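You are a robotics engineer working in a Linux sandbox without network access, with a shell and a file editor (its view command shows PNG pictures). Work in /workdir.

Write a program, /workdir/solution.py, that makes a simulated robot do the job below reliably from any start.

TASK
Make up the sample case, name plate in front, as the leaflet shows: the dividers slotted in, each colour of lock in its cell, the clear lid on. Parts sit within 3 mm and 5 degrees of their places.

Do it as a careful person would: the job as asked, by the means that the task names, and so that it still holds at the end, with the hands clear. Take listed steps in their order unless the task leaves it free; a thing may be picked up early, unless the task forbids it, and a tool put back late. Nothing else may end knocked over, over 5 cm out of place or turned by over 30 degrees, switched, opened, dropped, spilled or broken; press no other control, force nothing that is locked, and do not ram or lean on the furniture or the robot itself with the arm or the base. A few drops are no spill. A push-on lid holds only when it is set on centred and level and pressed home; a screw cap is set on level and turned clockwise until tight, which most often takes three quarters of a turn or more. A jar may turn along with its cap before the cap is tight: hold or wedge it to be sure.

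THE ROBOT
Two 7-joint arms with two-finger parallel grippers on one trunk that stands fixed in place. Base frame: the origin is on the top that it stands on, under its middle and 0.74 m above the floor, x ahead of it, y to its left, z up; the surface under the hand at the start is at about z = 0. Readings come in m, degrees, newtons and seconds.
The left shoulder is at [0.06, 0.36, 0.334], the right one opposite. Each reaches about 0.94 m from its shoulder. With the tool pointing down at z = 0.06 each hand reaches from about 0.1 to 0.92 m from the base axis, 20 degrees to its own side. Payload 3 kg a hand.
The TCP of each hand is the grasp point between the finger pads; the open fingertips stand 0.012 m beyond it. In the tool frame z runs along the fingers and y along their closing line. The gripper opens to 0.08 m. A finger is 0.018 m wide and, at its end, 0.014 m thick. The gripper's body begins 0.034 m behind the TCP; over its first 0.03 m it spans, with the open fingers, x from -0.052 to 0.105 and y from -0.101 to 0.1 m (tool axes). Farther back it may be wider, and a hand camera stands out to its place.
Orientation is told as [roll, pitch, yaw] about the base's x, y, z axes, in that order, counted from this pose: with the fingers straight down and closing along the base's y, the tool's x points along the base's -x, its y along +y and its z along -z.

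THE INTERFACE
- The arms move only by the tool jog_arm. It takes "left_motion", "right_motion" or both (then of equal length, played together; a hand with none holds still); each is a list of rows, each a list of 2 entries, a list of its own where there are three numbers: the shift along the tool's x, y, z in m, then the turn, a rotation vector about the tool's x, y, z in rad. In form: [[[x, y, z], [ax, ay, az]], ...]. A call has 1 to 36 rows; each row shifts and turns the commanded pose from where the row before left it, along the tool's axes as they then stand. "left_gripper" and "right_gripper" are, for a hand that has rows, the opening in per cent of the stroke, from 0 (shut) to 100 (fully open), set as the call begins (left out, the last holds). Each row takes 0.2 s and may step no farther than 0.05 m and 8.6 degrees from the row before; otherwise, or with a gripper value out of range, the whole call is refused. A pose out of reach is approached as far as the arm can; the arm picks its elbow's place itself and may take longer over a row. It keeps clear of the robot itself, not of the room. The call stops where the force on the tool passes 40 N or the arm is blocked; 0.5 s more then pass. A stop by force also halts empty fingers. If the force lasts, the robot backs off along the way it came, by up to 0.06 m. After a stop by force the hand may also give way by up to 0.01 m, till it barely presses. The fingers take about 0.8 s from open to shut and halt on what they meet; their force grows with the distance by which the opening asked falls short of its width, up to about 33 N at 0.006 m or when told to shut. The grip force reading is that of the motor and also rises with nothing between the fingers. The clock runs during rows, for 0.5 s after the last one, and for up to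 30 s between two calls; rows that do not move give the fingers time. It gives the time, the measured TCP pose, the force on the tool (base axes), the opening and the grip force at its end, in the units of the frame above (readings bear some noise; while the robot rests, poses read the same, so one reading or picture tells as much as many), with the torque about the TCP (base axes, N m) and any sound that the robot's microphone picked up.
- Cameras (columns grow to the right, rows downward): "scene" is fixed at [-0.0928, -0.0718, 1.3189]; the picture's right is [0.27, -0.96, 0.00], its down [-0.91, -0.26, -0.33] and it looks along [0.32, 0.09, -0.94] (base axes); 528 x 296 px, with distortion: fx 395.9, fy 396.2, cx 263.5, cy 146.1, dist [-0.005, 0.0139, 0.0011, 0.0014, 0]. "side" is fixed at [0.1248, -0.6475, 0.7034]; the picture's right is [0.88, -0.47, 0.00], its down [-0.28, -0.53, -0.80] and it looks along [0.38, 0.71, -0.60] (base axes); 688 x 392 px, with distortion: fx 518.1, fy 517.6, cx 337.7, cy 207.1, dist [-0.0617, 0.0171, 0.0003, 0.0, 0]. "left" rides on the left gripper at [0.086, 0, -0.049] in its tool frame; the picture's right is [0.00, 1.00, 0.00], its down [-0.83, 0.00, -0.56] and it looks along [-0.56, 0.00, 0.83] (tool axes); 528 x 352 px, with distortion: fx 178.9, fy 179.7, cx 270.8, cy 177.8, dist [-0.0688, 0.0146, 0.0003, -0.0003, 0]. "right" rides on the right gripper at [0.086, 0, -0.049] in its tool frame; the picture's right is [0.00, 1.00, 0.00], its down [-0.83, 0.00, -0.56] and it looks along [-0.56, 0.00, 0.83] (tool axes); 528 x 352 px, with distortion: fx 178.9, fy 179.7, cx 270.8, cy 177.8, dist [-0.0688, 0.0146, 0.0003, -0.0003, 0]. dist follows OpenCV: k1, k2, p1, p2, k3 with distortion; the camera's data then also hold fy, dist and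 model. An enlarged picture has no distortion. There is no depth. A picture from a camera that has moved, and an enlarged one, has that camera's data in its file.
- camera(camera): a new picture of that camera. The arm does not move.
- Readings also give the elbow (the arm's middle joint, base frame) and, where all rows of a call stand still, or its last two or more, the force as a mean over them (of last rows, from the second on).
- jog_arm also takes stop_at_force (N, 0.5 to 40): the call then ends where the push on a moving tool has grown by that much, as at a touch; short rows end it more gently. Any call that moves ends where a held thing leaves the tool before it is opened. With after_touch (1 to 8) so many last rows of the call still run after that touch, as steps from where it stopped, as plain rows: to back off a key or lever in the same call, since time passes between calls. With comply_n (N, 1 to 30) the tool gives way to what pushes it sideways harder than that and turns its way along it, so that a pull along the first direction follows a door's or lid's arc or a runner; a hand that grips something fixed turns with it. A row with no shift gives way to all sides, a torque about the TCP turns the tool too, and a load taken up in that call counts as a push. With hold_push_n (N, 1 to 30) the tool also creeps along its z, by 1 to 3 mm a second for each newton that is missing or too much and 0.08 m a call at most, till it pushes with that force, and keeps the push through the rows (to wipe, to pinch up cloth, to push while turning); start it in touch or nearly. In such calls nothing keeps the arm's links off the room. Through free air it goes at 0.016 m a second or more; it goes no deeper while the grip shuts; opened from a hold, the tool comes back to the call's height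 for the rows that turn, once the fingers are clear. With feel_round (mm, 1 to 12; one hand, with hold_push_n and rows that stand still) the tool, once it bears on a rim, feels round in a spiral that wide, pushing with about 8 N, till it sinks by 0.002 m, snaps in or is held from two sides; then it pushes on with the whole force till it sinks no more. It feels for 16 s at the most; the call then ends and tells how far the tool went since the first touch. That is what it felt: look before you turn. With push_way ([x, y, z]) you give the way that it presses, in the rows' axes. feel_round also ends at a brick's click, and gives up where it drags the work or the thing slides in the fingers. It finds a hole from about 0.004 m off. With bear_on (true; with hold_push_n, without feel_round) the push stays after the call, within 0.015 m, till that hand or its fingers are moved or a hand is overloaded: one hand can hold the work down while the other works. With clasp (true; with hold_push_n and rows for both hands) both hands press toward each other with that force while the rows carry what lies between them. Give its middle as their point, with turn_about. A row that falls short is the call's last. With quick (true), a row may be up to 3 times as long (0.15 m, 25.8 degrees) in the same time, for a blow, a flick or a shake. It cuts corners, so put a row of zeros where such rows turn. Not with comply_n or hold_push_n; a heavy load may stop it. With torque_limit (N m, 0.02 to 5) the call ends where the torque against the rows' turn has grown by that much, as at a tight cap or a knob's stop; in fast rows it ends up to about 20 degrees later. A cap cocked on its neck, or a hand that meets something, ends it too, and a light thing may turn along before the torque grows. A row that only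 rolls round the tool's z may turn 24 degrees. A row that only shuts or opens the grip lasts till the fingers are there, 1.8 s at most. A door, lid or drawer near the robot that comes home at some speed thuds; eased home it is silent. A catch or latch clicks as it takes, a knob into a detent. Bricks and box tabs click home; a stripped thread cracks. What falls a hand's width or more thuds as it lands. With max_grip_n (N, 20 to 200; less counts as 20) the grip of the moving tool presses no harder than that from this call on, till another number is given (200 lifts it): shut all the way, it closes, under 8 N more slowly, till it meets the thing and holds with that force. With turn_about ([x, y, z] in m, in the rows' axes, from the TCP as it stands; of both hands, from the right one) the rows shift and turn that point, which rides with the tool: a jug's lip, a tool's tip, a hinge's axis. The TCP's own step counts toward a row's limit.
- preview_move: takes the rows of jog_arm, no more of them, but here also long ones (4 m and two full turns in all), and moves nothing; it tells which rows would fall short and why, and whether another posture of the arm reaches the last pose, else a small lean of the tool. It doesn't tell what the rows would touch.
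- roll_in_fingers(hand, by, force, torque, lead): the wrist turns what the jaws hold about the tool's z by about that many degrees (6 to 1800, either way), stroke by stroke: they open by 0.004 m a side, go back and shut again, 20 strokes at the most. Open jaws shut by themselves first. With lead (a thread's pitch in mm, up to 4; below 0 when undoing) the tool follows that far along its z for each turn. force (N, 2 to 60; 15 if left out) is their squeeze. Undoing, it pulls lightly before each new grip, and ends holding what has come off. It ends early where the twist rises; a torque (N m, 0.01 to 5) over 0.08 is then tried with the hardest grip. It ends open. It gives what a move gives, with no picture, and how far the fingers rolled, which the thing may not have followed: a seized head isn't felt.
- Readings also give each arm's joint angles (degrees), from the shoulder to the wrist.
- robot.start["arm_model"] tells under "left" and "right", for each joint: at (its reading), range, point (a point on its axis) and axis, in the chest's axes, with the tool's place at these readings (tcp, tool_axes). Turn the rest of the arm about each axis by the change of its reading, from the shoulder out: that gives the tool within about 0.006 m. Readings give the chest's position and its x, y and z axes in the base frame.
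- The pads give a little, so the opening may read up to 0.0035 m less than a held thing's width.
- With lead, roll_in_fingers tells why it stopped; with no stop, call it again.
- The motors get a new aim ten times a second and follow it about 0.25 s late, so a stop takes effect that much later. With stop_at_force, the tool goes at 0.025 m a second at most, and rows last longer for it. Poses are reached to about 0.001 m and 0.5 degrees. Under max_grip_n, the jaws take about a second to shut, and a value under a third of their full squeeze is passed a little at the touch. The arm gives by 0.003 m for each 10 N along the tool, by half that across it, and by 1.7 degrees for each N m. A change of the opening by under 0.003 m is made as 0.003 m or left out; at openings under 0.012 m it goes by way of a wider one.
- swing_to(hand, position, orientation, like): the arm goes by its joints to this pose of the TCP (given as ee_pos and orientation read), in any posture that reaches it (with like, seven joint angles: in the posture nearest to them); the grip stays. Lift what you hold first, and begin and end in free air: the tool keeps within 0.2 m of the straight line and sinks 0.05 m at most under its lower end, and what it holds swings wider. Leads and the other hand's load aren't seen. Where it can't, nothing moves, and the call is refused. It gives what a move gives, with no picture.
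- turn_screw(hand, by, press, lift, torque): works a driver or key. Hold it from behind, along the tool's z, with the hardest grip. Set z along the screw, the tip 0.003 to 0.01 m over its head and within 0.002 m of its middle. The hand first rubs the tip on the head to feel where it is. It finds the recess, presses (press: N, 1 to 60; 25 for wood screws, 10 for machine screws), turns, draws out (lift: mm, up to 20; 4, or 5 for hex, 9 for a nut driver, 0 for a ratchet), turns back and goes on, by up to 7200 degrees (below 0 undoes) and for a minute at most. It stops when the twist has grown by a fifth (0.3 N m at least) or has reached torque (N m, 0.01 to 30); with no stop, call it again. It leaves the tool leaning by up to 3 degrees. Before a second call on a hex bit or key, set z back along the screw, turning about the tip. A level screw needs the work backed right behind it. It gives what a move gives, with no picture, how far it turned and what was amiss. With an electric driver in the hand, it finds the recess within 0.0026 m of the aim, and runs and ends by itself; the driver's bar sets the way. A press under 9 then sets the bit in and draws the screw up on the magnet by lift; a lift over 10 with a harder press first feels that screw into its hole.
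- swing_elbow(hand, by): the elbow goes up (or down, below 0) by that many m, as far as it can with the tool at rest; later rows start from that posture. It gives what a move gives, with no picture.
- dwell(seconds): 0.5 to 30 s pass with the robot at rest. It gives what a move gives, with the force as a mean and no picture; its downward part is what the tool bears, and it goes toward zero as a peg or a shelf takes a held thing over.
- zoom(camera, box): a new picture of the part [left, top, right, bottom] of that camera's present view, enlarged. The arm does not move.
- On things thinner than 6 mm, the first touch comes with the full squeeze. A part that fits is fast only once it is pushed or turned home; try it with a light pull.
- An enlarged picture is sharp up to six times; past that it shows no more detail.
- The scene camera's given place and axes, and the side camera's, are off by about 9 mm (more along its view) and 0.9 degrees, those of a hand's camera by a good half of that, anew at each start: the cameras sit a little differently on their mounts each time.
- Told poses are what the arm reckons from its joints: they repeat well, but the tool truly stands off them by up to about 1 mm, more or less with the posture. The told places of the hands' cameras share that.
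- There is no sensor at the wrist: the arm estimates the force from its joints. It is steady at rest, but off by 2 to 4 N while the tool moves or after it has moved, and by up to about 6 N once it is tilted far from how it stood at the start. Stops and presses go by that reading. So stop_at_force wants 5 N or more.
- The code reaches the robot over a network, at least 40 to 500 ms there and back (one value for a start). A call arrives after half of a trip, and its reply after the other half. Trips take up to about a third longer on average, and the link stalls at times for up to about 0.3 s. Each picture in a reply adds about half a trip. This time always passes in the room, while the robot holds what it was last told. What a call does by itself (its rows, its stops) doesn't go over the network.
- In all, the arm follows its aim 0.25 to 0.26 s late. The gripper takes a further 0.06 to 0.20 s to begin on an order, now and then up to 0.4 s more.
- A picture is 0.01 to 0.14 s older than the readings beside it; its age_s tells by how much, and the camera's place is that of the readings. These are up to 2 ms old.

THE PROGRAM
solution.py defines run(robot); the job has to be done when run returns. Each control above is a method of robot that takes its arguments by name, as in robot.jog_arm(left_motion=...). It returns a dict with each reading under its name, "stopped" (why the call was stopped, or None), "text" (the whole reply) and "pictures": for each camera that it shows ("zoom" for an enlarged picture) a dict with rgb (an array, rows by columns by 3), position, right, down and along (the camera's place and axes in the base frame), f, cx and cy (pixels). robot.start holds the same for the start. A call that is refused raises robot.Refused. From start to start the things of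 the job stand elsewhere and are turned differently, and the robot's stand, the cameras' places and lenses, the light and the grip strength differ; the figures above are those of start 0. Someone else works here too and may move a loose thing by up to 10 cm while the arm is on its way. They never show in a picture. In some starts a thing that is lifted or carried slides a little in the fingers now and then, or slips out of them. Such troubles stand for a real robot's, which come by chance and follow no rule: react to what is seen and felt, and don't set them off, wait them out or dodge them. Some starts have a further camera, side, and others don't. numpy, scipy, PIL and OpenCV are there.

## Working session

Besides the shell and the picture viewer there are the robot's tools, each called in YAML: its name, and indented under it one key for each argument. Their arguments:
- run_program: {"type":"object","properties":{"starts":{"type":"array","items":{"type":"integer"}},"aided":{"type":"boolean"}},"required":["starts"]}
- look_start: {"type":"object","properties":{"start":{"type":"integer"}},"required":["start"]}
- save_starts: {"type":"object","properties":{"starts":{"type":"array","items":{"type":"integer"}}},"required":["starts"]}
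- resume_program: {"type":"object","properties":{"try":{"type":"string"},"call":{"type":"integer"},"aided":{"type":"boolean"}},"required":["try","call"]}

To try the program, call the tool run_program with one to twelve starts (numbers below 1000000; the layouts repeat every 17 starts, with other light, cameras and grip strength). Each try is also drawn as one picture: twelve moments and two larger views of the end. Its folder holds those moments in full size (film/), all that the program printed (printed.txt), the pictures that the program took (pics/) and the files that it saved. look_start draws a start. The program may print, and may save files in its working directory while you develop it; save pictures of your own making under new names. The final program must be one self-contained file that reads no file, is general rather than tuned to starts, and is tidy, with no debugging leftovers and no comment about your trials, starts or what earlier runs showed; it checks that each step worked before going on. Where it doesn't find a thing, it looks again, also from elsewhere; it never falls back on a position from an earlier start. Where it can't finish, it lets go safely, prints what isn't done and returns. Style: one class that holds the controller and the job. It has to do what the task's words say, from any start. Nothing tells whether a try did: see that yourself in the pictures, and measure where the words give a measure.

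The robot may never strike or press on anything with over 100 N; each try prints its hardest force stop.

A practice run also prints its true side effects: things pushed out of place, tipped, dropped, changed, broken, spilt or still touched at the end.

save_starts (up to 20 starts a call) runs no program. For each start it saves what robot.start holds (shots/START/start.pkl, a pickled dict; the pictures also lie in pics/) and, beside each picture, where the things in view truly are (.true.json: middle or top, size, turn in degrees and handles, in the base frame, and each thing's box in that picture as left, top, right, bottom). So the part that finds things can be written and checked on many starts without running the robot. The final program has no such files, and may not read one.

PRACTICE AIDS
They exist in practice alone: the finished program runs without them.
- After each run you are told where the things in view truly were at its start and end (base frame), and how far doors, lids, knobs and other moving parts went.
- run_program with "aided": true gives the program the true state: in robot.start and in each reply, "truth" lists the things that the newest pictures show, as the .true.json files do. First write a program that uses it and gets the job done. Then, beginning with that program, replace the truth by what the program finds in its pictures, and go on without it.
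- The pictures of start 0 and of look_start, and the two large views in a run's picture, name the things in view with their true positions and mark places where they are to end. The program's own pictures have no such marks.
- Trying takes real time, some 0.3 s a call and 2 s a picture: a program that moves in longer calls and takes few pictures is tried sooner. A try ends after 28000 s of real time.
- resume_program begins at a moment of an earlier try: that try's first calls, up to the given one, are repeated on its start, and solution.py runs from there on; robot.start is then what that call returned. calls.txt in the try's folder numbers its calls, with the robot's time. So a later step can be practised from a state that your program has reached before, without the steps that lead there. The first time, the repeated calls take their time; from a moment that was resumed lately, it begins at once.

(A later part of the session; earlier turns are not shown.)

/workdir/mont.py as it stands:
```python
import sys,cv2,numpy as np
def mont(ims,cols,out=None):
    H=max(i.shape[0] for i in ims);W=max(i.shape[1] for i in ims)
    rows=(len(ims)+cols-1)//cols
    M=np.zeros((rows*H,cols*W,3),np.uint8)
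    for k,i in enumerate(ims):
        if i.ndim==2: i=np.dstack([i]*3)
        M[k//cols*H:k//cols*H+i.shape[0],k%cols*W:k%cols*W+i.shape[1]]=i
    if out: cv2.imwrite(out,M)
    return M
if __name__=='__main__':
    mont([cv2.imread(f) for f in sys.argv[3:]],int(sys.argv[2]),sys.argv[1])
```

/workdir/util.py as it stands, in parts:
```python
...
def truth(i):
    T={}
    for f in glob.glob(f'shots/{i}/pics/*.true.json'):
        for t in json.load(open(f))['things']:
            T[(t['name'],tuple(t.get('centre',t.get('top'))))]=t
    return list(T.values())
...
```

View /workdir/v/a.png

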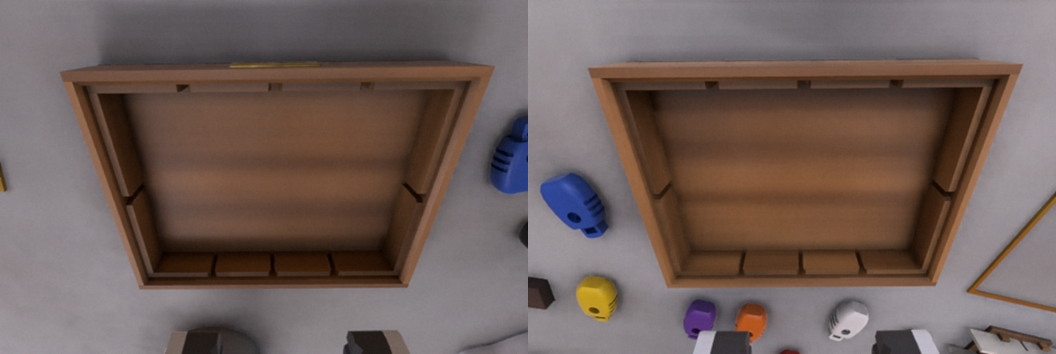

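```bash
cd /workdir && ls && cat base.py && cat util.py
```

```text
base.py
fit0.py
fit1.py
fit2.py
mont.py
pics
runs
shots
solution.py
start0
t1.py
t2.py
util.py
v
import numpy as np, pickle, time
from scipy.spatial.transform import Rotation as Rot
R0 = np.diag([-1., 1., -1.])
def proj(p, X):
    d = np.asarray(X, float) - p['position']
    z = d @ p['along']; x = d @ p['right'] / z; y = d @ p['down'] / z
    if 'dist' in p:
        k1, k2, p1, p2, k3 = p['dist']; r = x * x + y * y; s = 1 + k1 * r + k2 * r * r + k3 * r ** 3
        x, y = x * s + 2 * p1 * x * y + p2 * (r + 2 * x * x), y * s + p1 * (r + 2 * y * y) + 2 * p2 * x * y
    return np.stack([p['cx'] + p['f'] * x, p['cy'] + p.get('fy', p['f']) * y], -1)
def down(yaw, pitch=0, roll=0):
    return Rot.from_euler('xyz', [roll, pitch, yaw], degrees=True).as_matrix() @ R0
class B:
    verbose = False
    def __init__(s, robot):
        s.r = robot; s.last = dict(robot.start); s.log = []; s.cmd = {h: s.pose(h) for h in ('left', 'right')}
        s.T = {}
        for t in robot.start.get('truth', []): s.T.setdefault(t['name'], []).append(t)
    def pose(s, h):
        return np.array(s.last[h + '_ee_pos']), Rot.from_euler('xyz', s.last[h + '_orientation'], degrees=True).as_matrix() @ R0
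    def note(s, o):
        s.last.update({k: v for k, v in o.items() if k != 'pictures'}); return o
    def go(s, h, P, R=None, grip=None, step=0.04, wait=0, **kw):
        p, Rc = s.cmd[h]; P = np.array(P, float)
        if R is None: R = Rc
        rv = Rot.from_matrix(Rc.T @ R).as_rotvec()
        n = int(max(1, np.ceil(np.linalg.norm(P - p) / step), np.ceil(np.degrees(np.linalg.norm(rv)) / 8)))
        rows = []
        for i in range(n):
            Ri = Rc @ Rot.from_rotvec(rv * i / n).as_matrix()
            rows.append([(Ri.T @ (P - p) / n).tolist(), (rv / n).tolist()])
        rows += [[[0, 0, 0], [0, 0, 0]]] * wait
        a = {h + '_motion': rows}
        if grip is not None: a[h + '_gripper'] = grip
        t = time.time()
        o = s.note(s.r.jog_arm(**a, **kw))
        p, Rc = s.pose(h)
        s.cmd[h] = (p, Rc) if o['stopped'] or np.linalg.norm(p - P) > 0.01 else (P, R)
        if s.verbose or o['stopped'] or np.linalg.norm(p-P)>0.004: print(h, 'go', np.round(P, 4), 'err', np.round((p - P) * 1000, 1), np.round(Rot.from_matrix(Rc @ R.T).as_rotvec(degrees=True), 2), 'F', o.get(h + '_contact_force'), 'op', o.get(h + '_opening'), o['stopped'], list(o['pictures']), o['clock'], o.get(h + '_joint angles'))
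        return o
    def cam(s, h):
        if h in ('scene', 'side'): return s.r.start['pictures'][h]
        p, R = s.pose(h)
        return dict(position=p + R @ [0.086, 0, -0.049], right=R @ [0, 1, 0], down=R @ [-0.8266, 0, -0.5628], along=R @ [-0.5628, 0, 0.8266], f=178.9, fy=179.7, cx=270.8, cy=177.8)
    def zoom(s, h, X, k):
        c = proj(s.cam(h), X)
        H, W = {'scene': (296, 528), 'side': (392, 688)}.get(h, (352, 528))
        w, hh = W / k, H / k
        l, t = np.clip(c[0] - w / 2, 0, W - w), np.clip(c[1] - hh / 2, 0, H - hh)
        o = s.r.zoom(camera=h, box=[float(l), float(t), float(l + w), float(t + hh)])
        z = o['pictures']['zoom']
        s.log.append((h, [l, t, l + w, t + hh], {k: v for k, v in z.items() if k != 'rgb'}, {k: v for k, v in s.last.items() if k not in ('pictures', 'arm_model')}))
        pickle.dump(s.log, open('log.pkl', 'wb'))
        return z
    def tr(s, *names, cam='scene'):
        o = s.r.camera(camera=cam); out = []
        for t in o['truth']:
            if any(n in t['name'] for n in names): print('   T', t['name'], t['centre'], t['yaw'], t['tilt']); out.append(t)
        return out
import pickle,json,glob,cv2,numpy as np
from mont import mont
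def truth(i):
    T={}
    for f in glob.glob(f'shots/{i}/pics/*.true.json'):
        for t in json.load(open(f))['things']:
            T[(t['name'],tuple(t.get('centre',t.get('top'))))]=t
    return list(T.values())
def start(i): return pickle.load(open(f'shots/{i}/start.pkl','rb'))
def proj(p,X):
    d=np.asarray(X,float)-p['position']
    z=d@p['along'];x=d@p['right']/z;y=d@p['down']/z
    if 'dist' in p:
        k1,k2,p1,p2,k3=p['dist'];r=x*x+y*y;s=1+k1*r+k2*r*r+k3*r**3
        x,y=x*s+2*p1*x*y+p2*(r+2*x*x),y*s+p1*(r+2*y*y)+2*p2*x*y
    return np.stack([p['cx']+p['f']*x,p['cy']+p.get('fy',p['f'])*y],-1)
def rect(p,o,u,v,W,H,res):
    a,b=np.meshgrid(np.arange(int(W/res))*res,np.arange(int(H/res))*res)
    X=np.asarray(o)+a[...,None]*np.asarray(u)+b[...,None]*np.asarray(v)
    q=proj(p,X).astype(np.float32)
    return cv2.remap(p['rgb'],q[...,0],q[...,1],cv2.INTER_CUBIC)
def load(f):
    p=json.load(open(f.replace('.png','.json')))
    for k in ('position','right','down','along'): p[k]=np.array(p[k])
    p['rgb']=cv2.imread(f)[:,:,::-1].copy()
    return p
```

```bash
cd /workdir && cat fit0.py fit1.py fit2.py mont.py; cat solution.py
```

```text
from util import *
from base import Rot,R0
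from scipy.optimize import least_squares
from scipy.ndimage import map_coordinates, gaussian_filter1d
np.set_printoptions(precision=2,suppress=True,linewidth=200)
MR=np.array([[0,1,0],[-0.82659,0,-0.56280],[-0.56280,0,0.82659]]).T
def views(run):
    L=pickle.load(open(run+'/log.pkl','rb'));F=sorted(glob.glob(run+'/pics/*zoom.png'));out=[]
    for (h,box,p,s),f in zip(L,F):
        p=dict(p);p['rgb']=cv2.imread(f)[:,:,::-1].copy();p['h']=h;p['s']=s
        if h in('left','right'):
            C=Rot.from_matrix(np.array([p['right'],p['down'],p['along']]).T).as_matrix()
            p['R']=C@MR.T;p['P']=np.array(s[h+'_ee_pos'])
        out.append(p)
    return out
def cal(p,c):
    q=dict(p);C=p['R']@Rot.from_rotvec(np.radians(c[3:6])).as_matrix()@MR
    q['position']=p['P']+p['R']@(np.array([0.086,0,-0.049])+np.asarray(c[:3])/1000)
    q['right'],q['down'],q['along']=C.T
    if len(c)>6: q['f']=p['f']*(1+c[6]/100);q['fy']=p['f']*(1+c[7]/100)
    return q
def T(x,P): return P@Rot.from_euler('z',x[3],degrees=True).as_matrix().T+np.array(x[:3])/1000
def rectpts(a,b,z,n=30):
    t=np.linspace(-.93,.93,n);P=[];D=[]
    for s in(1,-1):
        P+=[np.c_[t*a,np.full(n,s*b),np.full(n,z)],np.c_[np.full(n,s*a),t*b,np.full(n,z)]]
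        D+=[np.tile([1,0,0],(n,1)),np.tile([0,1,0],(n,1))]
    return np.vstack(P)/1000,np.vstack(D)
def search(img,q,n,w):
    s=np.arange(-w-2,w+2.01,0.25)
    pts=q[:,None]+s[None,:,None]*n[:,None]
    t=np.c_[-n[:,1],n[:,0]]
    pr=sum(cv2.remap(img,(pts[...,0]+k*t[:,:1]).astype(np.float32),(pts[...,1]+k*t[:,1:]).astype(np.float32),cv2.INTER_LINEAR) for k in(-2,-1,0,1,2))/5
    g=np.linalg.norm(gaussian_filter1d(pr,3,axis=1,order=1),axis=2)*4
    g[:,:8]=0;g[:,-8:]=0
    i=g.argmax(1);r=np.arange(len(i))
    a,b,c=g[r,i-1],g[r,i],g[r,i+1]
    d=s[i]+0.25*0.5*(a-c)/(a-2*b+c-1e-9)
    return q+d[:,None]*n,b
if __name__=='__main__':
    V=views('runs/005_start1')[:6]
    for free in (0,1,2):
        x=np.array([264,-45,0,-76,0,0,0,0,0,0,0,0,98,70.]) if free==0 else x
        for w in ((16,10,6,3,2) if free==0 else (2,2)):
            obs=[]
            for v in V:
                P,D=rectpts(x[12],x[13],38);p=cal(v,x[4:12]);q=proj(p,T(x,P));t=proj(p,T(x,P+D*1e-4))-q;t/=np.linalg.norm(t,axis=1)[:,None];n=np.c_[-t[:,1],t[:,0]]
                im=v['rgb'].astype(np.float32)
                if w>3: im=np.dstack([(im[...,0]-im[...,2])/(im.sum(2)+10)*300]*3)
                m,g=search(im,q,n,w);obs.append((m,n,g>8))
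            def res(x):
                P,D=rectpts(x[12],x[13],38)
                return np.concatenate([(((proj(cal(v,x[4:12]),T(x,P))-m)*n).sum(1))[k] for v,(m,n,k) in zip(V,obs)]+[x[10:12]*(100 if free<2 else 0),(x[12:]-[98,70])*(100 if free<1 else 0)])
            o=least_squares(res,x,loss='soft_l1',f_scale=0.3);x=o.x
        print(x,np.sqrt(np.mean(o.fun**2)),np.median(abs(o.fun)),len(o.fun))
    print([((v['position']-v['P']-v['R']@[.086,0,-.049])*1000).round(1) for v in V])
from fit0 import *
def hidden(P,eye,boxes):
    d=eye-P;d=np.where(abs(d)<1e-9,1e-9,d)
    B=np.array(boxes,float)/1000
    t0=(B[None,:,0]+2e-4-P[:,None])/d[:,None];t1=(B[None,:,1]-2e-4-P[:,None])/d[:,None]
    a=np.minimum(t0,t1).max(2);b=np.maximum(t0,t1).min(2)
    return ((a<b)&(b>0)).any(1)
def ring(a,b,c,d,z0,z1): return [[(-a,-b,z0),(a,-d,z1)],[(-a,d,z0),(a,b,z1)],[(-a,-b,z0),(-c,b,z1)],[(c,-b,z0),(a,b,z1)]]
def solve(V,x,model,boxes,prior,ws,show=None):
    x0=x.copy()
    for w in ws:
        obs=[]
        for v in V:
            P,D=model(x[10:]);p=cal(v,x[4:10]);q=proj(p,T(x,P));t=proj(p,T(x,P+D*1e-4))-q;t/=np.linalg.norm(t,axis=1)[:,None];n=np.c_[-t[:,1],t[:,0]]
            eye=(p['position']-x[:3]/1000)@Rot.from_euler('z',x[3],degrees=True).as_matrix()
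            m,g=search(v['rgb'].astype(np.float32),q,n,w);obs.append((m,n,(g>5)&~hidden(P,eye,boxes(x[10:]))&(q>3).all(1)&(q<[525,350]).all(1)&(np.linalg.norm(m-q,axis=1)<w-.2)))
        def res(x):
            P,D=model(x[10:])
            return np.concatenate([(((proj(cal(v,x[4:10]),T(x,P))-m)*n).sum(1))[k] for v,(m,n,k) in zip(V,obs)]+[(x-x0)*prior])
        o=least_squares(res,x,loss='soft_l1',f_scale=0.2);x=o.x
    print(x,np.sqrt(np.mean(o.fun**2)).round(2),np.median(abs(o.fun)).round(2),len(o.fun))
    if show:
        ims=[]
        for v,(m,n,k) in zip(V,obs):
            im=v['rgb'][:,:,::-1].copy()
            for q in proj(cal(v,x[4:10]),T(x,model(x[10:])[0]))[k]: cv2.circle(im,tuple(np.round(q).astype(int)),0,(0,255,0))
            ims.append(im)
        mont(ims,3,show)
    return x
def cat(*L): return np.vstack([l[0] for l in L]),np.vstack([l[1] for l in L])
def seg(a,b,n=5):
    a,b=np.array(a,float),np.array(b,float);t=(np.arange(n)+1)/(n+1)
    return (a+t[:,None]*(b-a))/1000,np.tile((b-a)/np.linalg.norm(b-a),(n,1))
def case(d):
    L=[rectpts(d[0],d[1],38),rectpts(d[2],d[3],38),rectpts(d[2],d[3],d[6]),rectpts(d[4],d[5],d[6]),rectpts(d[4],d[5],d[7])]
    for s in(1,-1):
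        for e in(1,-1):
            for k in(-1,0,1):
                L+=[seg((k*d[8]+e*d[9],s*d[5],8),(k*d[8]+e*d[9],s*d[5],26)),seg((k*d[8]+e*d[10],s*d[5],d[6]),(k*d[8]+e*d[10],s*d[3],d[6]),2)]
            L+=[seg((s*d[4],e*d[9],8),(s*d[4],e*d[9],26))]
    return cat(*L)
cb=lambda d: ring(d[0],d[1],d[2],d[3],0,38)+ring(d[0],d[1],d[4],d[5],0,d[6])

def silh(eye,a=.098,b=.070,h=.038):
    lo,hi=np.array([-a,-b,0.001]),np.array([a,b,h]);P=[];D=[]
    for ax in range(3):
        i,j=[k for k in range(3) if k!=ax]
        for si in(0,1):
            for sj in(0,1):
                fi=eye[i]>hi[i] if si else eye[i]<lo[i];fj=eye[j]>hi[j] if sj else eye[j]<lo[j]
                if fi!=fj:
                    p=lo.copy();p[i]=(lo,hi)[si][i];p[j]=(lo,hi)[sj][j];q=p.copy();q[ax]=hi[ax]
                    A,B=seg(p*1000,q*1000,int((hi-lo)[ax]/0.006));P.append(A);D.append(B)
    return np.vstack(P),np.vstack(D)
def coarse(V,x):
    x0=x.copy()
    for w in (24,14,8,4,3):
        obs=[]
        for v in V:
            p=cal(v,x[4:10]);eye=(p['position']-x[:3]/1000)@Rot.from_euler('z',x[3],degrees=True).as_matrix()
            P,D=silh(eye);q=proj(p,T(x,P));t=proj(p,T(x,P+D*1e-4))-q;t/=np.linalg.norm(t,axis=1)[:,None];n=np.c_[-t[:,1],t[:,0]]
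            im=v['rgb'].astype(np.float32)
            if w>4: im=np.dstack([np.minimum((im[...,0]-im[...,2])/(im.sum(2)+10),0.16)*300]*3)
            m,g=search(im,q,n,w);obs.append((P,m,n,(g>6)&(q>3).all(1)&(q<[525,350]).all(1)))
        def res(x): return np.concatenate([(((proj(cal(v,x[4:10]),T(x,P))-m)*n).sum(1))[k] for v,(P,m,n,k) in zip(V,obs)]+[x[2:3]*100,(x-x0)*.01])
        o=least_squares(res,x,loss='soft_l1',f_scale=0.3);x=o.x
    print(x,np.median(abs(o.fun)))
    return x
if __name__=='__main__':
    V=views('runs/005_start1')[:6]
    x=np.r_[coarse(V,np.array([264,-45,0,-76,0,0,0,0,0,0.])),98,70.,93,65,88.5,60.5,30,4,45,2,3.5]
    pr=np.r_[0,0,1000,0,np.zeros(6),np.ones(11)*1000]
    pr[12:]=0.01
    x=solve(V,x,case,cb,pr,(3,2,2,1.5),'v/a.png')
    pr[10:]=0.01;pr[2]=0
    solve(V,x,case,cb,pr,(2,1.5))
    V=views('runs/004_start0');V=[V[i] for i in (1,2,3,4,5,6,7,8,12,13)]
    x=np.r_[coarse(V,np.array([290,-77,0,-104,0,0,0,0,0,0.])),x[10:]]
    pr[10:12]=1000;pr[2]=1000
    x=solve(V,x,case,cb,pr,(4,3,2,2),'v/b.png')
from fit1 import *
C=[-5.81,4.21,8.72,0.11,0.01,-0.1]
V5=views('runs/005_start1');V=views('runs/006_start1')[:6]
YS=np.array([0,1.5,3.5,7,12,18,24,30,36.])-23.6
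def surf(d,y,th):
    a=np.interp(y,YS,d[:9]);b=np.interp(y,YS,d[9:18]);e=2/d[18]
    c,s=np.cos(th),np.sin(th)
    return np.stack([a*np.sign(c)*abs(c)**e,y*d[20]+0*c,d[19]+b*np.sign(s)*abs(s)**e],-1)/1000
d0=np.r_[7.6,9.5,11.,12.4,13.8,14.5,14.3,13.4,11.5, 6,7,7.7,8.3,8.8,9,8.9,8.6,8,3.2,9,1]
x=np.r_[353,-206,0,-69,C,d0];x0=x.copy()
Y,TH=np.meshgrid(np.linspace(YS[0],YS[-1],73),np.linspace(0,2*np.pi,120,endpoint=False)+.01);Y=Y.ravel();TH=TH.ravel()
off=np.zeros(12)
for w in (14,10,6,4,3,3):
    obs=[]
    for i,v in enumerate(V):
        p=cal(v,x[4:10]);q=proj(p,T(x,surf(x[10:],Y,TH)))+off[2*i:2*i+2]
        an=np.linspace(0,2*np.pi,240,endpoint=False);n=np.c_[np.cos(an),np.sin(an)];k=(q@n.T).argmax(0)
        im=v['rgb'].astype(np.float32);im=np.dstack([(im[...,2]-im[...,0])/(im.sum(2)+10)*200]*3) if w>4 else im
        m,g=search(im,q[k],n,w);obs.append((k,m,n,(g>10)&(np.linalg.norm(m-q[k],axis=1)<w-.3)))
    def res(z):
        x=z[:-12];off=z[-12:];d=x[10:]
        return np.concatenate([(((proj(cal(v,x[4:10]),T(x,surf(d,Y[k],TH[k])))+off[2*i:2*i+2]-m)*n).sum(1))[g] for i,(v,(k,m,n,g)) in enumerate(zip(V,obs))]+[off*.5,(x-x0)*np.r_[0,0,0,0,[100]*6,[.5]*19,100,1]])
    o=least_squares(res,np.r_[x,off],loss='soft_l1',f_scale=.3);x=o.x[:-12];off=o.x[-12:]
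print(x[:4],'\n',x[10:19],'\n',x[19:28],x[28:],off,np.median(abs(o.fun)))
ims=[]
for i,v in enumerate(V):
    p=cal(v,x[4:10]);p['cx']=p['cx']+off[2*i];p['cy']=p['cy']+off[2*i+1];im=v['rgb'][:,:,::-1].copy();im=cv2.convertScaleAbs(im,alpha=1.6)
    q=proj(p,T(x,surf(x[10:],Y,TH)));cv2.polylines(im,[cv2.convexHull(np.round(q).astype(np.int32))],True,(0,255,0))
    an=np.linspace(0,2*np.pi,30)
    L=[np.c_[4.5*np.cos(an),2.6+4.5*np.sin(an),0*an+17.8]]+[np.array([[-6.8,12.4,z],[-6.8,21,z],[-5.5,23,z],[0,23.7,z],[5.5,23,z],[6.8,21,z],[6.8,12.4,z]]) for z in(3.8,14.2)]+[np.array([[-4.4,15,14.2],[-4.4,20,14.2],[4.4,20,14.2],[4.4,15,14.2],[-4.4,15,14.2]])]
    for P in L: cv2.polylines(im,[np.round(proj(p,T(x,P/1000))).astype(np.int32)],False,(0,255,255))
    ims.append(im)
# lid, divider, finger as metric pictures, 10 px per mm
v=cal(V5[6],C);xl=np.r_[233,192,0,-104,C,91,63,87,59,3.,11,9,23]
def circ(r,z): 
    an=np.linspace(0,2*np.pi,30);return np.c_[r*np.cos(an),r*np.sin(an),0*an+z]/1000,np.c_[-np.sin(an),np.cos(an),0*an]
solve([V5[6],V5[7],V5[8]],xl,lambda d:cat(rectpts(d[0],d[1],d[4]),rectpts(d[2],d[3],d[4]),circ(d[6],d[7])),lambda d:[[(0,0,0),(1,1,1)]],np.r_[0,0,.1,0,[100]*6,[.1]*8],(3,3,3,2,2))
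v=cal(V5[12],C);R=Rot.from_euler('z',-100,degrees=True).as_matrix()
ims.append(cv2.convertScaleAbs(rect(v,np.array([.399,.188,.033])+R@[-.04,-.0015,0],R[:,0],[0,0,-1],.0528,.035,1e-4)[:,:,::-1],alpha=1.6))
v=cal(V5[13],C)
ims.append(cv2.convertScaleAbs(rect(v,np.array([.494,.172,.033])+R@[-.049,-.0015,0],R[:,0],[0,0,-1],.0528,.035,1e-4)[:,:,::-1],alpha=1.6))
v=cal(V5[27],[0]*6)
ims.append(cv2.convertScaleAbs(rect(v,np.array([.27,.051,.115]),[1,0,0],[0,0,-1],.0528,.035,1e-4)[:,:,::-1],alpha=2))
mont(ims,3,'v/a.png')
import sys,cv2,numpy as np
def mont(ims,cols,out=None):
    H=max(i.shape[0] for i in ims);W=max(i.shape[1] for i in ims)
    rows=(len(ims)+cols-1)//cols
    M=np.zeros((rows*H,cols*W,3),np.uint8)
    for k,i in enumerate(ims):
        if i.ndim==2: i=np.dstack([i]*3)
        M[k//cols*H:k//cols*H+i.shape[0],k%cols*W:k%cols*W+i.shape[1]]=i
    if out: cv2.imwrite(out,M)
    return M
if __name__=='__main__':
    mont([cv2.imread(f) for f in sys.argv[3:]],int(sys.argv[2]),sys.argv[1])
import numpy as np, pickle, time
from scipy.spatial.transform import Rotation as Rot
R0 = np.diag([-1., 1., -1.])
def proj(p, X):
    d = np.asarray(X, float) - p['position']
    z = d @ p['along']; x = d @ p['right'] / z; y = d @ p['down'] / z
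    if 'dist' in p:
        k1, k2, p1, p2, k3 = p['dist']; r = x * x + y * y; s = 1 + k1 * r + k2 * r * r + k3 * r ** 3
        x, y = x * s + 2 * p1 * x * y + p2 * (r + 2 * x * x), y * s + p1 * (r + 2 * y * y) + 2 * p2 * x * y
    return np.stack([p['cx'] + p['f'] * x, p['cy'] + p.get('fy', p['f']) * y], -1)
def down(yaw, pitch=0, roll=0):
    return Rot.from_euler('xyz', [roll, pitch, yaw], degrees=True).as_matrix() @ R0
class B:
    verbose = False
    def __init__(s, robot):
        s.r = robot; s.last = dict(robot.start); s.log = []; s.cmd = {h: s.pose(h) for h in ('left', 'right')}
        s.T = {}
        for t in robot.start.get('truth', []): s.T.setdefault(t['name'], []).append(t)
    def pose(s, h):
        return np.array(s.last[h + '_ee_pos']), Rot.from_euler('xyz', s.last[h + '_orientation'], degrees=True).as_matrix() @ R0
    def note(s, o):
        s.last.update({k: v for k, v in o.items() if k != 'pictures'}); return o
    def go(s, h, P, R=None, grip=None, step=0.04, wait=0, **kw):
        p, Rc = s.cmd[h]; P = np.array(P, float)
        if R is None: R = Rc
        rv = Rot.from_matrix(Rc.T @ R).as_rotvec()
        n = int(max(1, np.ceil(np.linalg.norm(P - p) / step), np.ceil(np.degrees(np.linalg.norm(rv)) / 8)))
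        rows = []
        for i in range(n):
            Ri = Rc @ Rot.from_rotvec(rv * i / n).as_matrix()
            rows.append([(Ri.T @ (P - p) / n).tolist(), (rv / n).tolist()])
        rows += [[[0, 0, 0], [0, 0, 0]]] * wait
        a = {h + '_motion': rows}
        if grip is not None: a[h + '_gripper'] = grip
        t = time.time()
        o = s.note(s.r.jog_arm(**a, **kw))
        p, Rc = s.pose(h)
        s.cmd[h] = (p, Rc) if o['stopped'] or np.linalg.norm(p - P) > 0.01 else (P, R)
        if s.verbose or o['stopped'] or np.linalg.norm(p-P)>0.004: print(h, 'go', np.round(P, 4), 'err', np.round((p - P) * 1000, 1), np.round(Rot.from_matrix(Rc @ R.T).as_rotvec(degrees=True), 2), 'F', o.get(h + '_contact_force'), 'op', o.get(h + '_opening'), o['stopped'], list(o['pictures']), o['clock'], o.get(h + '_joint angles'))
        return o
    def cam(s, h):
        if h in ('scene', 'side'): return s.r.start['pictures'][h]
        p, R = s.pose(h)
        return dict(position=p + R @ [0.086, 0, -0.049], right=R @ [0, 1, 0], down=R @ [-0.8266, 0, -0.5628], along=R @ [-0.5628, 0, 0.8266], f=178.9, fy=179.7, cx=270.8, cy=177.8)
    def zoom(s, h, X, k):
        c = proj(s.cam(h), X)
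        H, W = {'scene': (296, 528), 'side': (392, 688)}.get(h, (352, 528))
        w, hh = W / k, H / k
        l, t = np.clip(c[0] - w / 2, 0, W - w), np.clip(c[1] - hh / 2, 0, H - hh)
        o = s.r.zoom(camera=h, box=[float(l), float(t), float(l + w), float(t + hh)])
        z = o['pictures']['zoom']
        s.log.append((h, [l, t, l + w, t + hh], {k: v for k, v in z.items() if k != 'rgb'}, {k: v for k, v in s.last.items() if k not in ('pictures', 'arm_model')}))
        pickle.dump(s.log, open('log.pkl', 'wb'))
        return z
    def tr(s, *names, cam='scene'):
        o = s.r.camera(camera=cam); out = []
        for t in o['truth']:
            if any(n in t['name'] for n in names): print('   T', t['name'], t['centre'], t['yaw'], t['tilt']); out.append(t)
        return out
def run(robot):
    import sys
    b = B(robot)
    Z = np.array([0, 0, 1.])
    b.go('right', np.array([0.42, -0.5, 0.34]), down(0))
    b.go('left', np.array([0.42, 0.1, 0.33]), down(0), grip=50)
    def see(n, near):
        L = [u for u in robot.camera(camera='left')['truth'] if u['name'] == n]
        return min(L, key=lambda u: np.linalg.norm(np.array(u['centre']) - near)) if L else None
    def rel(n):
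        p, R = b.pose('left'); u = see(n, p)
        if u is None: return None
        return (R.T @ (u['centre'] - p) * 1000).round().astype(int).tolist(), round(u['yaw'] - b.last['left_orientation'][2]), u['tilt'], b.last['left_opening']
    if b.T['sample case'][0]['yaw'] > 0:
        t = b.T['sample case'][0]; c = np.array(t['centre']) * [1, 1, 0]
        b.go('left', c + Z * .14, down(-167)); b.zoom('left', c, 1.7)
        b.go('left', c + Z * .14, down(13)); b.zoom('left', c, 1.7)
        t = see('sample case', c); c = np.array(t['centre']) * [1, 1, 0]
        y0 = t['yaw'] - 90
        at = lambda y, z: (c + down(y)[:, 1] * -0.093 + Z * z, down(y))
        b.go('left', *at(y0, 0.1), grip=40); b.go('left', *at(y0, 0.026), stop_at_force=8); b.go('left', *at(y0, 0.026), grip=0, wait=3)
        b.verbose = True
        for k in range(1, 7): b.go('left', *at(y0 - 30 * k, 0.028), step=0.006)
        b.go('left', *at(y0 - 180, 0.026), grip=40, wait=3); b.go('left', *at(y0 - 180, 0.15))
        return
    for n, z, g, dy in (('short divider', 0.027, 18, 0), ('white sample lock', 0.017, 52, 90)):
        t = max(b.T[n], key=lambda t: -abs(t['centre'][0] - 0.42)); R = down(t['yaw'] + dy)
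        b.go('left', np.array(t['centre']) + Z * 0.08, R, grip=g)
        u = see(n, t['centre']); d = np.array(u['centre']) * [1, 1, 0]; R = down(u['yaw'] + dy)
        if u['centre'] != t['centre']: print('moved', t, u)
        if dy: d += R[:, 0] * 0.004
        b.go('left', d + Z * 0.06, R)
        b.go('left', d + Z * z, R, stop_at_force=8)
        b.go('left', *b.cmd['left'], grip=0, wait=3)
        L = [rel(n)]
        b.go('left', d + Z * 0.09, R, step=0.015); L.append(rel(n))
        for k in range(2):
            b.go('left', [0.3, -0.05, 0.09], down(-30), step=0.02, wait=5); L.append(rel(n))
            b.go('left', d + Z * 0.09, R, step=0.02, wait=5); L.append(rel(n))
        print(n, b.last['left_finger_force'], [l for i, l in enumerate(L) if i == 0 or l is None or L[i - 1] is None or np.abs(np.subtract(l[0], L[i - 1][0])).max() > 1 or abs(l[2] - L[i - 1][2]) > 0])
        b.go('left', d + Z * (z + .001), R, stop_at_force=8)
        b.go('left', *b.cmd['left'], grip=g, wait=3)
        b.go('left', d + Z * 0.1, R)
```

View /workdir/start0/pics/000_scene.png

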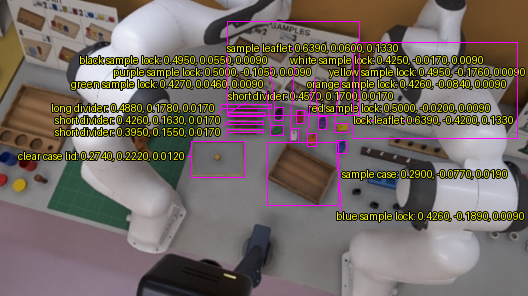

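```bash
cd /workdir && ls runs/008_start1/pics | grep zoom.png | wc -l; ls runs/005_start1/pics/*zoom.png | wc -l; python3 mont.py v/a.png 3 $(ls runs/005_start1/pics/*zoom.png | sed -n '1,3p;7,8p;12,14p') shots/0/pics/000_left.png; python3 - <<'E'
from util import *
for i in range(17):
    T=truth(i)
    f=lambda t:'%d,%d,%d'%(t['centre'][0]*1000,t['centre'][1]*1000,t['yaw'])
    g=lambda n:[t for t in T if n in t['name']]
    print(i,'case',f(g('sample case')[0]),'lid',[f(t) for t in g('lid')],'long',[f(t) for t in g('long div')],'leaf',[f(t) for t in g('sample leaflet')],'|',' '.join(t['name'][:3]+':'+f(t) for t in sorted(g('sample lock'),key=lambda t:t['centre'][1])))
E
```

```text
13
30
0 case 290,-77,-104 lid ['274,222,-75'] long ['488,178,-76'] leaf ['639,60,-90'] | blu:426,-189,-102 yel:495,-176,24 pur:500,-105,-86 ora:426,-84,-99 red:500,-20,-81 whi:425,-17,-81 gre:427,46,40 bla:495,55,-94
1 case 264,-45,-76 lid ['233,192,-104'] long ['494,172,-100'] leaf ['649,46,-90'] | blu:353,-206,-69 yel:467,-198,-68 pur:500,-127,-127 ora:425,-79,-95 red:497,-31,-85 whi:399,-16,-84 bla:504,37,-117 gre:422,81,-88
2 case 273,-37,-85 lid ['223,205,-94'] long ['474,185,-107'] leaf ['648,113,-90'] | ora:344,-192,-128 pur:418,-170,-58 yel:494,-136,-95 blu:430,-79,-61 whi:409,-17,-92 red:496,-6,97 gre:402,42,-84 bla:489,64,-93
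3 case 270,-37,-84 lid ['287,189,-86'] long ['490,220,-91'] leaf ['641,76,-90'] | yel:489,-190,21 blu:385,-183,-51 pur:493,-116,-75 ora:405,-75,-97 red:493,-23,-93 whi:412,-14,-77 gre:407,50,-63 bla:485,61,-69
4 case 222,-12,103 lid ['240,259,-93'] long ['446,246,-96'] leaf ['598,95,-89'] | yel:374,-163,-88 blu:274,-162,-64 pur:384,-74,-97 ora:379,-25,-92 red:445,24,-99 whi:355,65,-104 bla:450,107,-84 gre:383,138,-110
5 case 265,-131,-77 lid ['258,135,-118'] long ['493,192,-82'] leaf ['639,10,-90'] | blu:423,-199,-59 yel:503,-191,-87 ora:424,-116,-94 pur:502,-84,-91 whi:431,-19,-77 bla:503,-5,-96 gre:408,56,-87 red:472,70,-90
6 case 267,-62,-114 lid ['224,200,-123'] long ['476,210,-104'] leaf ['642,61,-90'] | yel:497,-199,-121 blu:415,-136,-64 ora:428,-75,-92 pur:503,-71,-103 red:496,-12,-90 whi:416,-9,-85 bla:485,42,-94 gre:386,93,-95
7 case 284,-32,-81 lid ['253,209,-53'] long ['485,288,-91'] leaf [] | blu:414,-135,88 yel:503,-121,-95 ora:424,-38,-121 pur:501,-19,-80 whi:413,35,-94 red:505,37,-89 bla:497,120,-93 gre:430,154,14
8 case 280,10,-111 lid ['302,314,-91'] long ['498,272,-82'] leaf [] | yel:487,-100,-71 blu:456,-44,-93 pur:495,25,-96 ora:423,28,-80 red:503,83,-84 whi:429,83,-82 bla:503,145,-96 gre:424,155,-99
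9 case 226,9,-85 lid ['220,251,-108'] long ['459,283,-95'] leaf ['595,103,-89'] | ora:308,-132,-77 blu:418,-111,-71 yel:385,-32,-74 pur:453,-29,-93 red:444,38,-82 whi:352,46,-97 gre:380,116,-82 bla:390,188,-99
10 case 236,-65,-103 lid ['122,178,-114'] long ['375,194,-107'] leaf [] | blu:381,-191,-101 yel:488,-177,-85 pur:451,-119,-96 ora:386,-70,-92 red:442,-21,-81 whi:371,12,-82 bla:446,89,-85 gre:301,102,-103
11 case 283,-36,-89 lid ['225,221,-95'] long ['457,275,-113'] leaf ['639,110,-90'] | pur:498,-149,-92 blu:413,-118,144 yel:503,-91,-87 ora:401,-19,-94 red:501,30,-89 whi:432,59,-107 bla:503,95,-96 gre:432,124,-69
12 case 268,-50,-79 lid ['284,227,-81'] long ['492,188,-89'] leaf ['642,71,-90'] | ora:367,-204,-99 blu:446,-148,-107 yel:428,-74,-74 pur:502,-73,-92 red:504,-20,-86 whi:429,12,-93 bla:502,66,-90 gre:397,87,-102
13 case 271,14,-105 lid ['239,315,-52'] long ['492,288,-89'] leaf [] | yel:415,-100,-121 blu:461,-40,-84 ora:427,17,-98 pur:496,24,-89 red:503,83,-84 whi:436,107,-87 bla:502,138,-98 gre:435,156,93
14 case 251,63,-95 lid ['274,334,103'] long ['492,324,-103'] leaf [] | blu:418,-114,-71 ora:316,-86,-87 pur:498,-44,-92 yel:416,19,-75 whi:421,77,-85 red:502,78,-90 gre:425,142,-104 bla:414,220,-118
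15 case 295,8,-88 lid ['268,303,-112'] long ['497,321,-87'] leaf ['639,160,-90'] | blu:424,-61,32 yel:503,-41,-87 pur:495,9,-103 ora:425,18,-84 red:500,81,-86 whi:428,100,-73 bla:498,186,-97 gre:403,191,-85
16 case 277,-80,-84 lid ['243,193,-74'] long ['465,238,-97'] leaf ['639,60,-90'] | yel:486,-215,-119 blu:397,-165,-175 pur:470,-148,-118 ora:433,-77,-92 red:503,-17,-84 whi:424,9,-101 gre:382,93,-76 bla:470,93,-78
```

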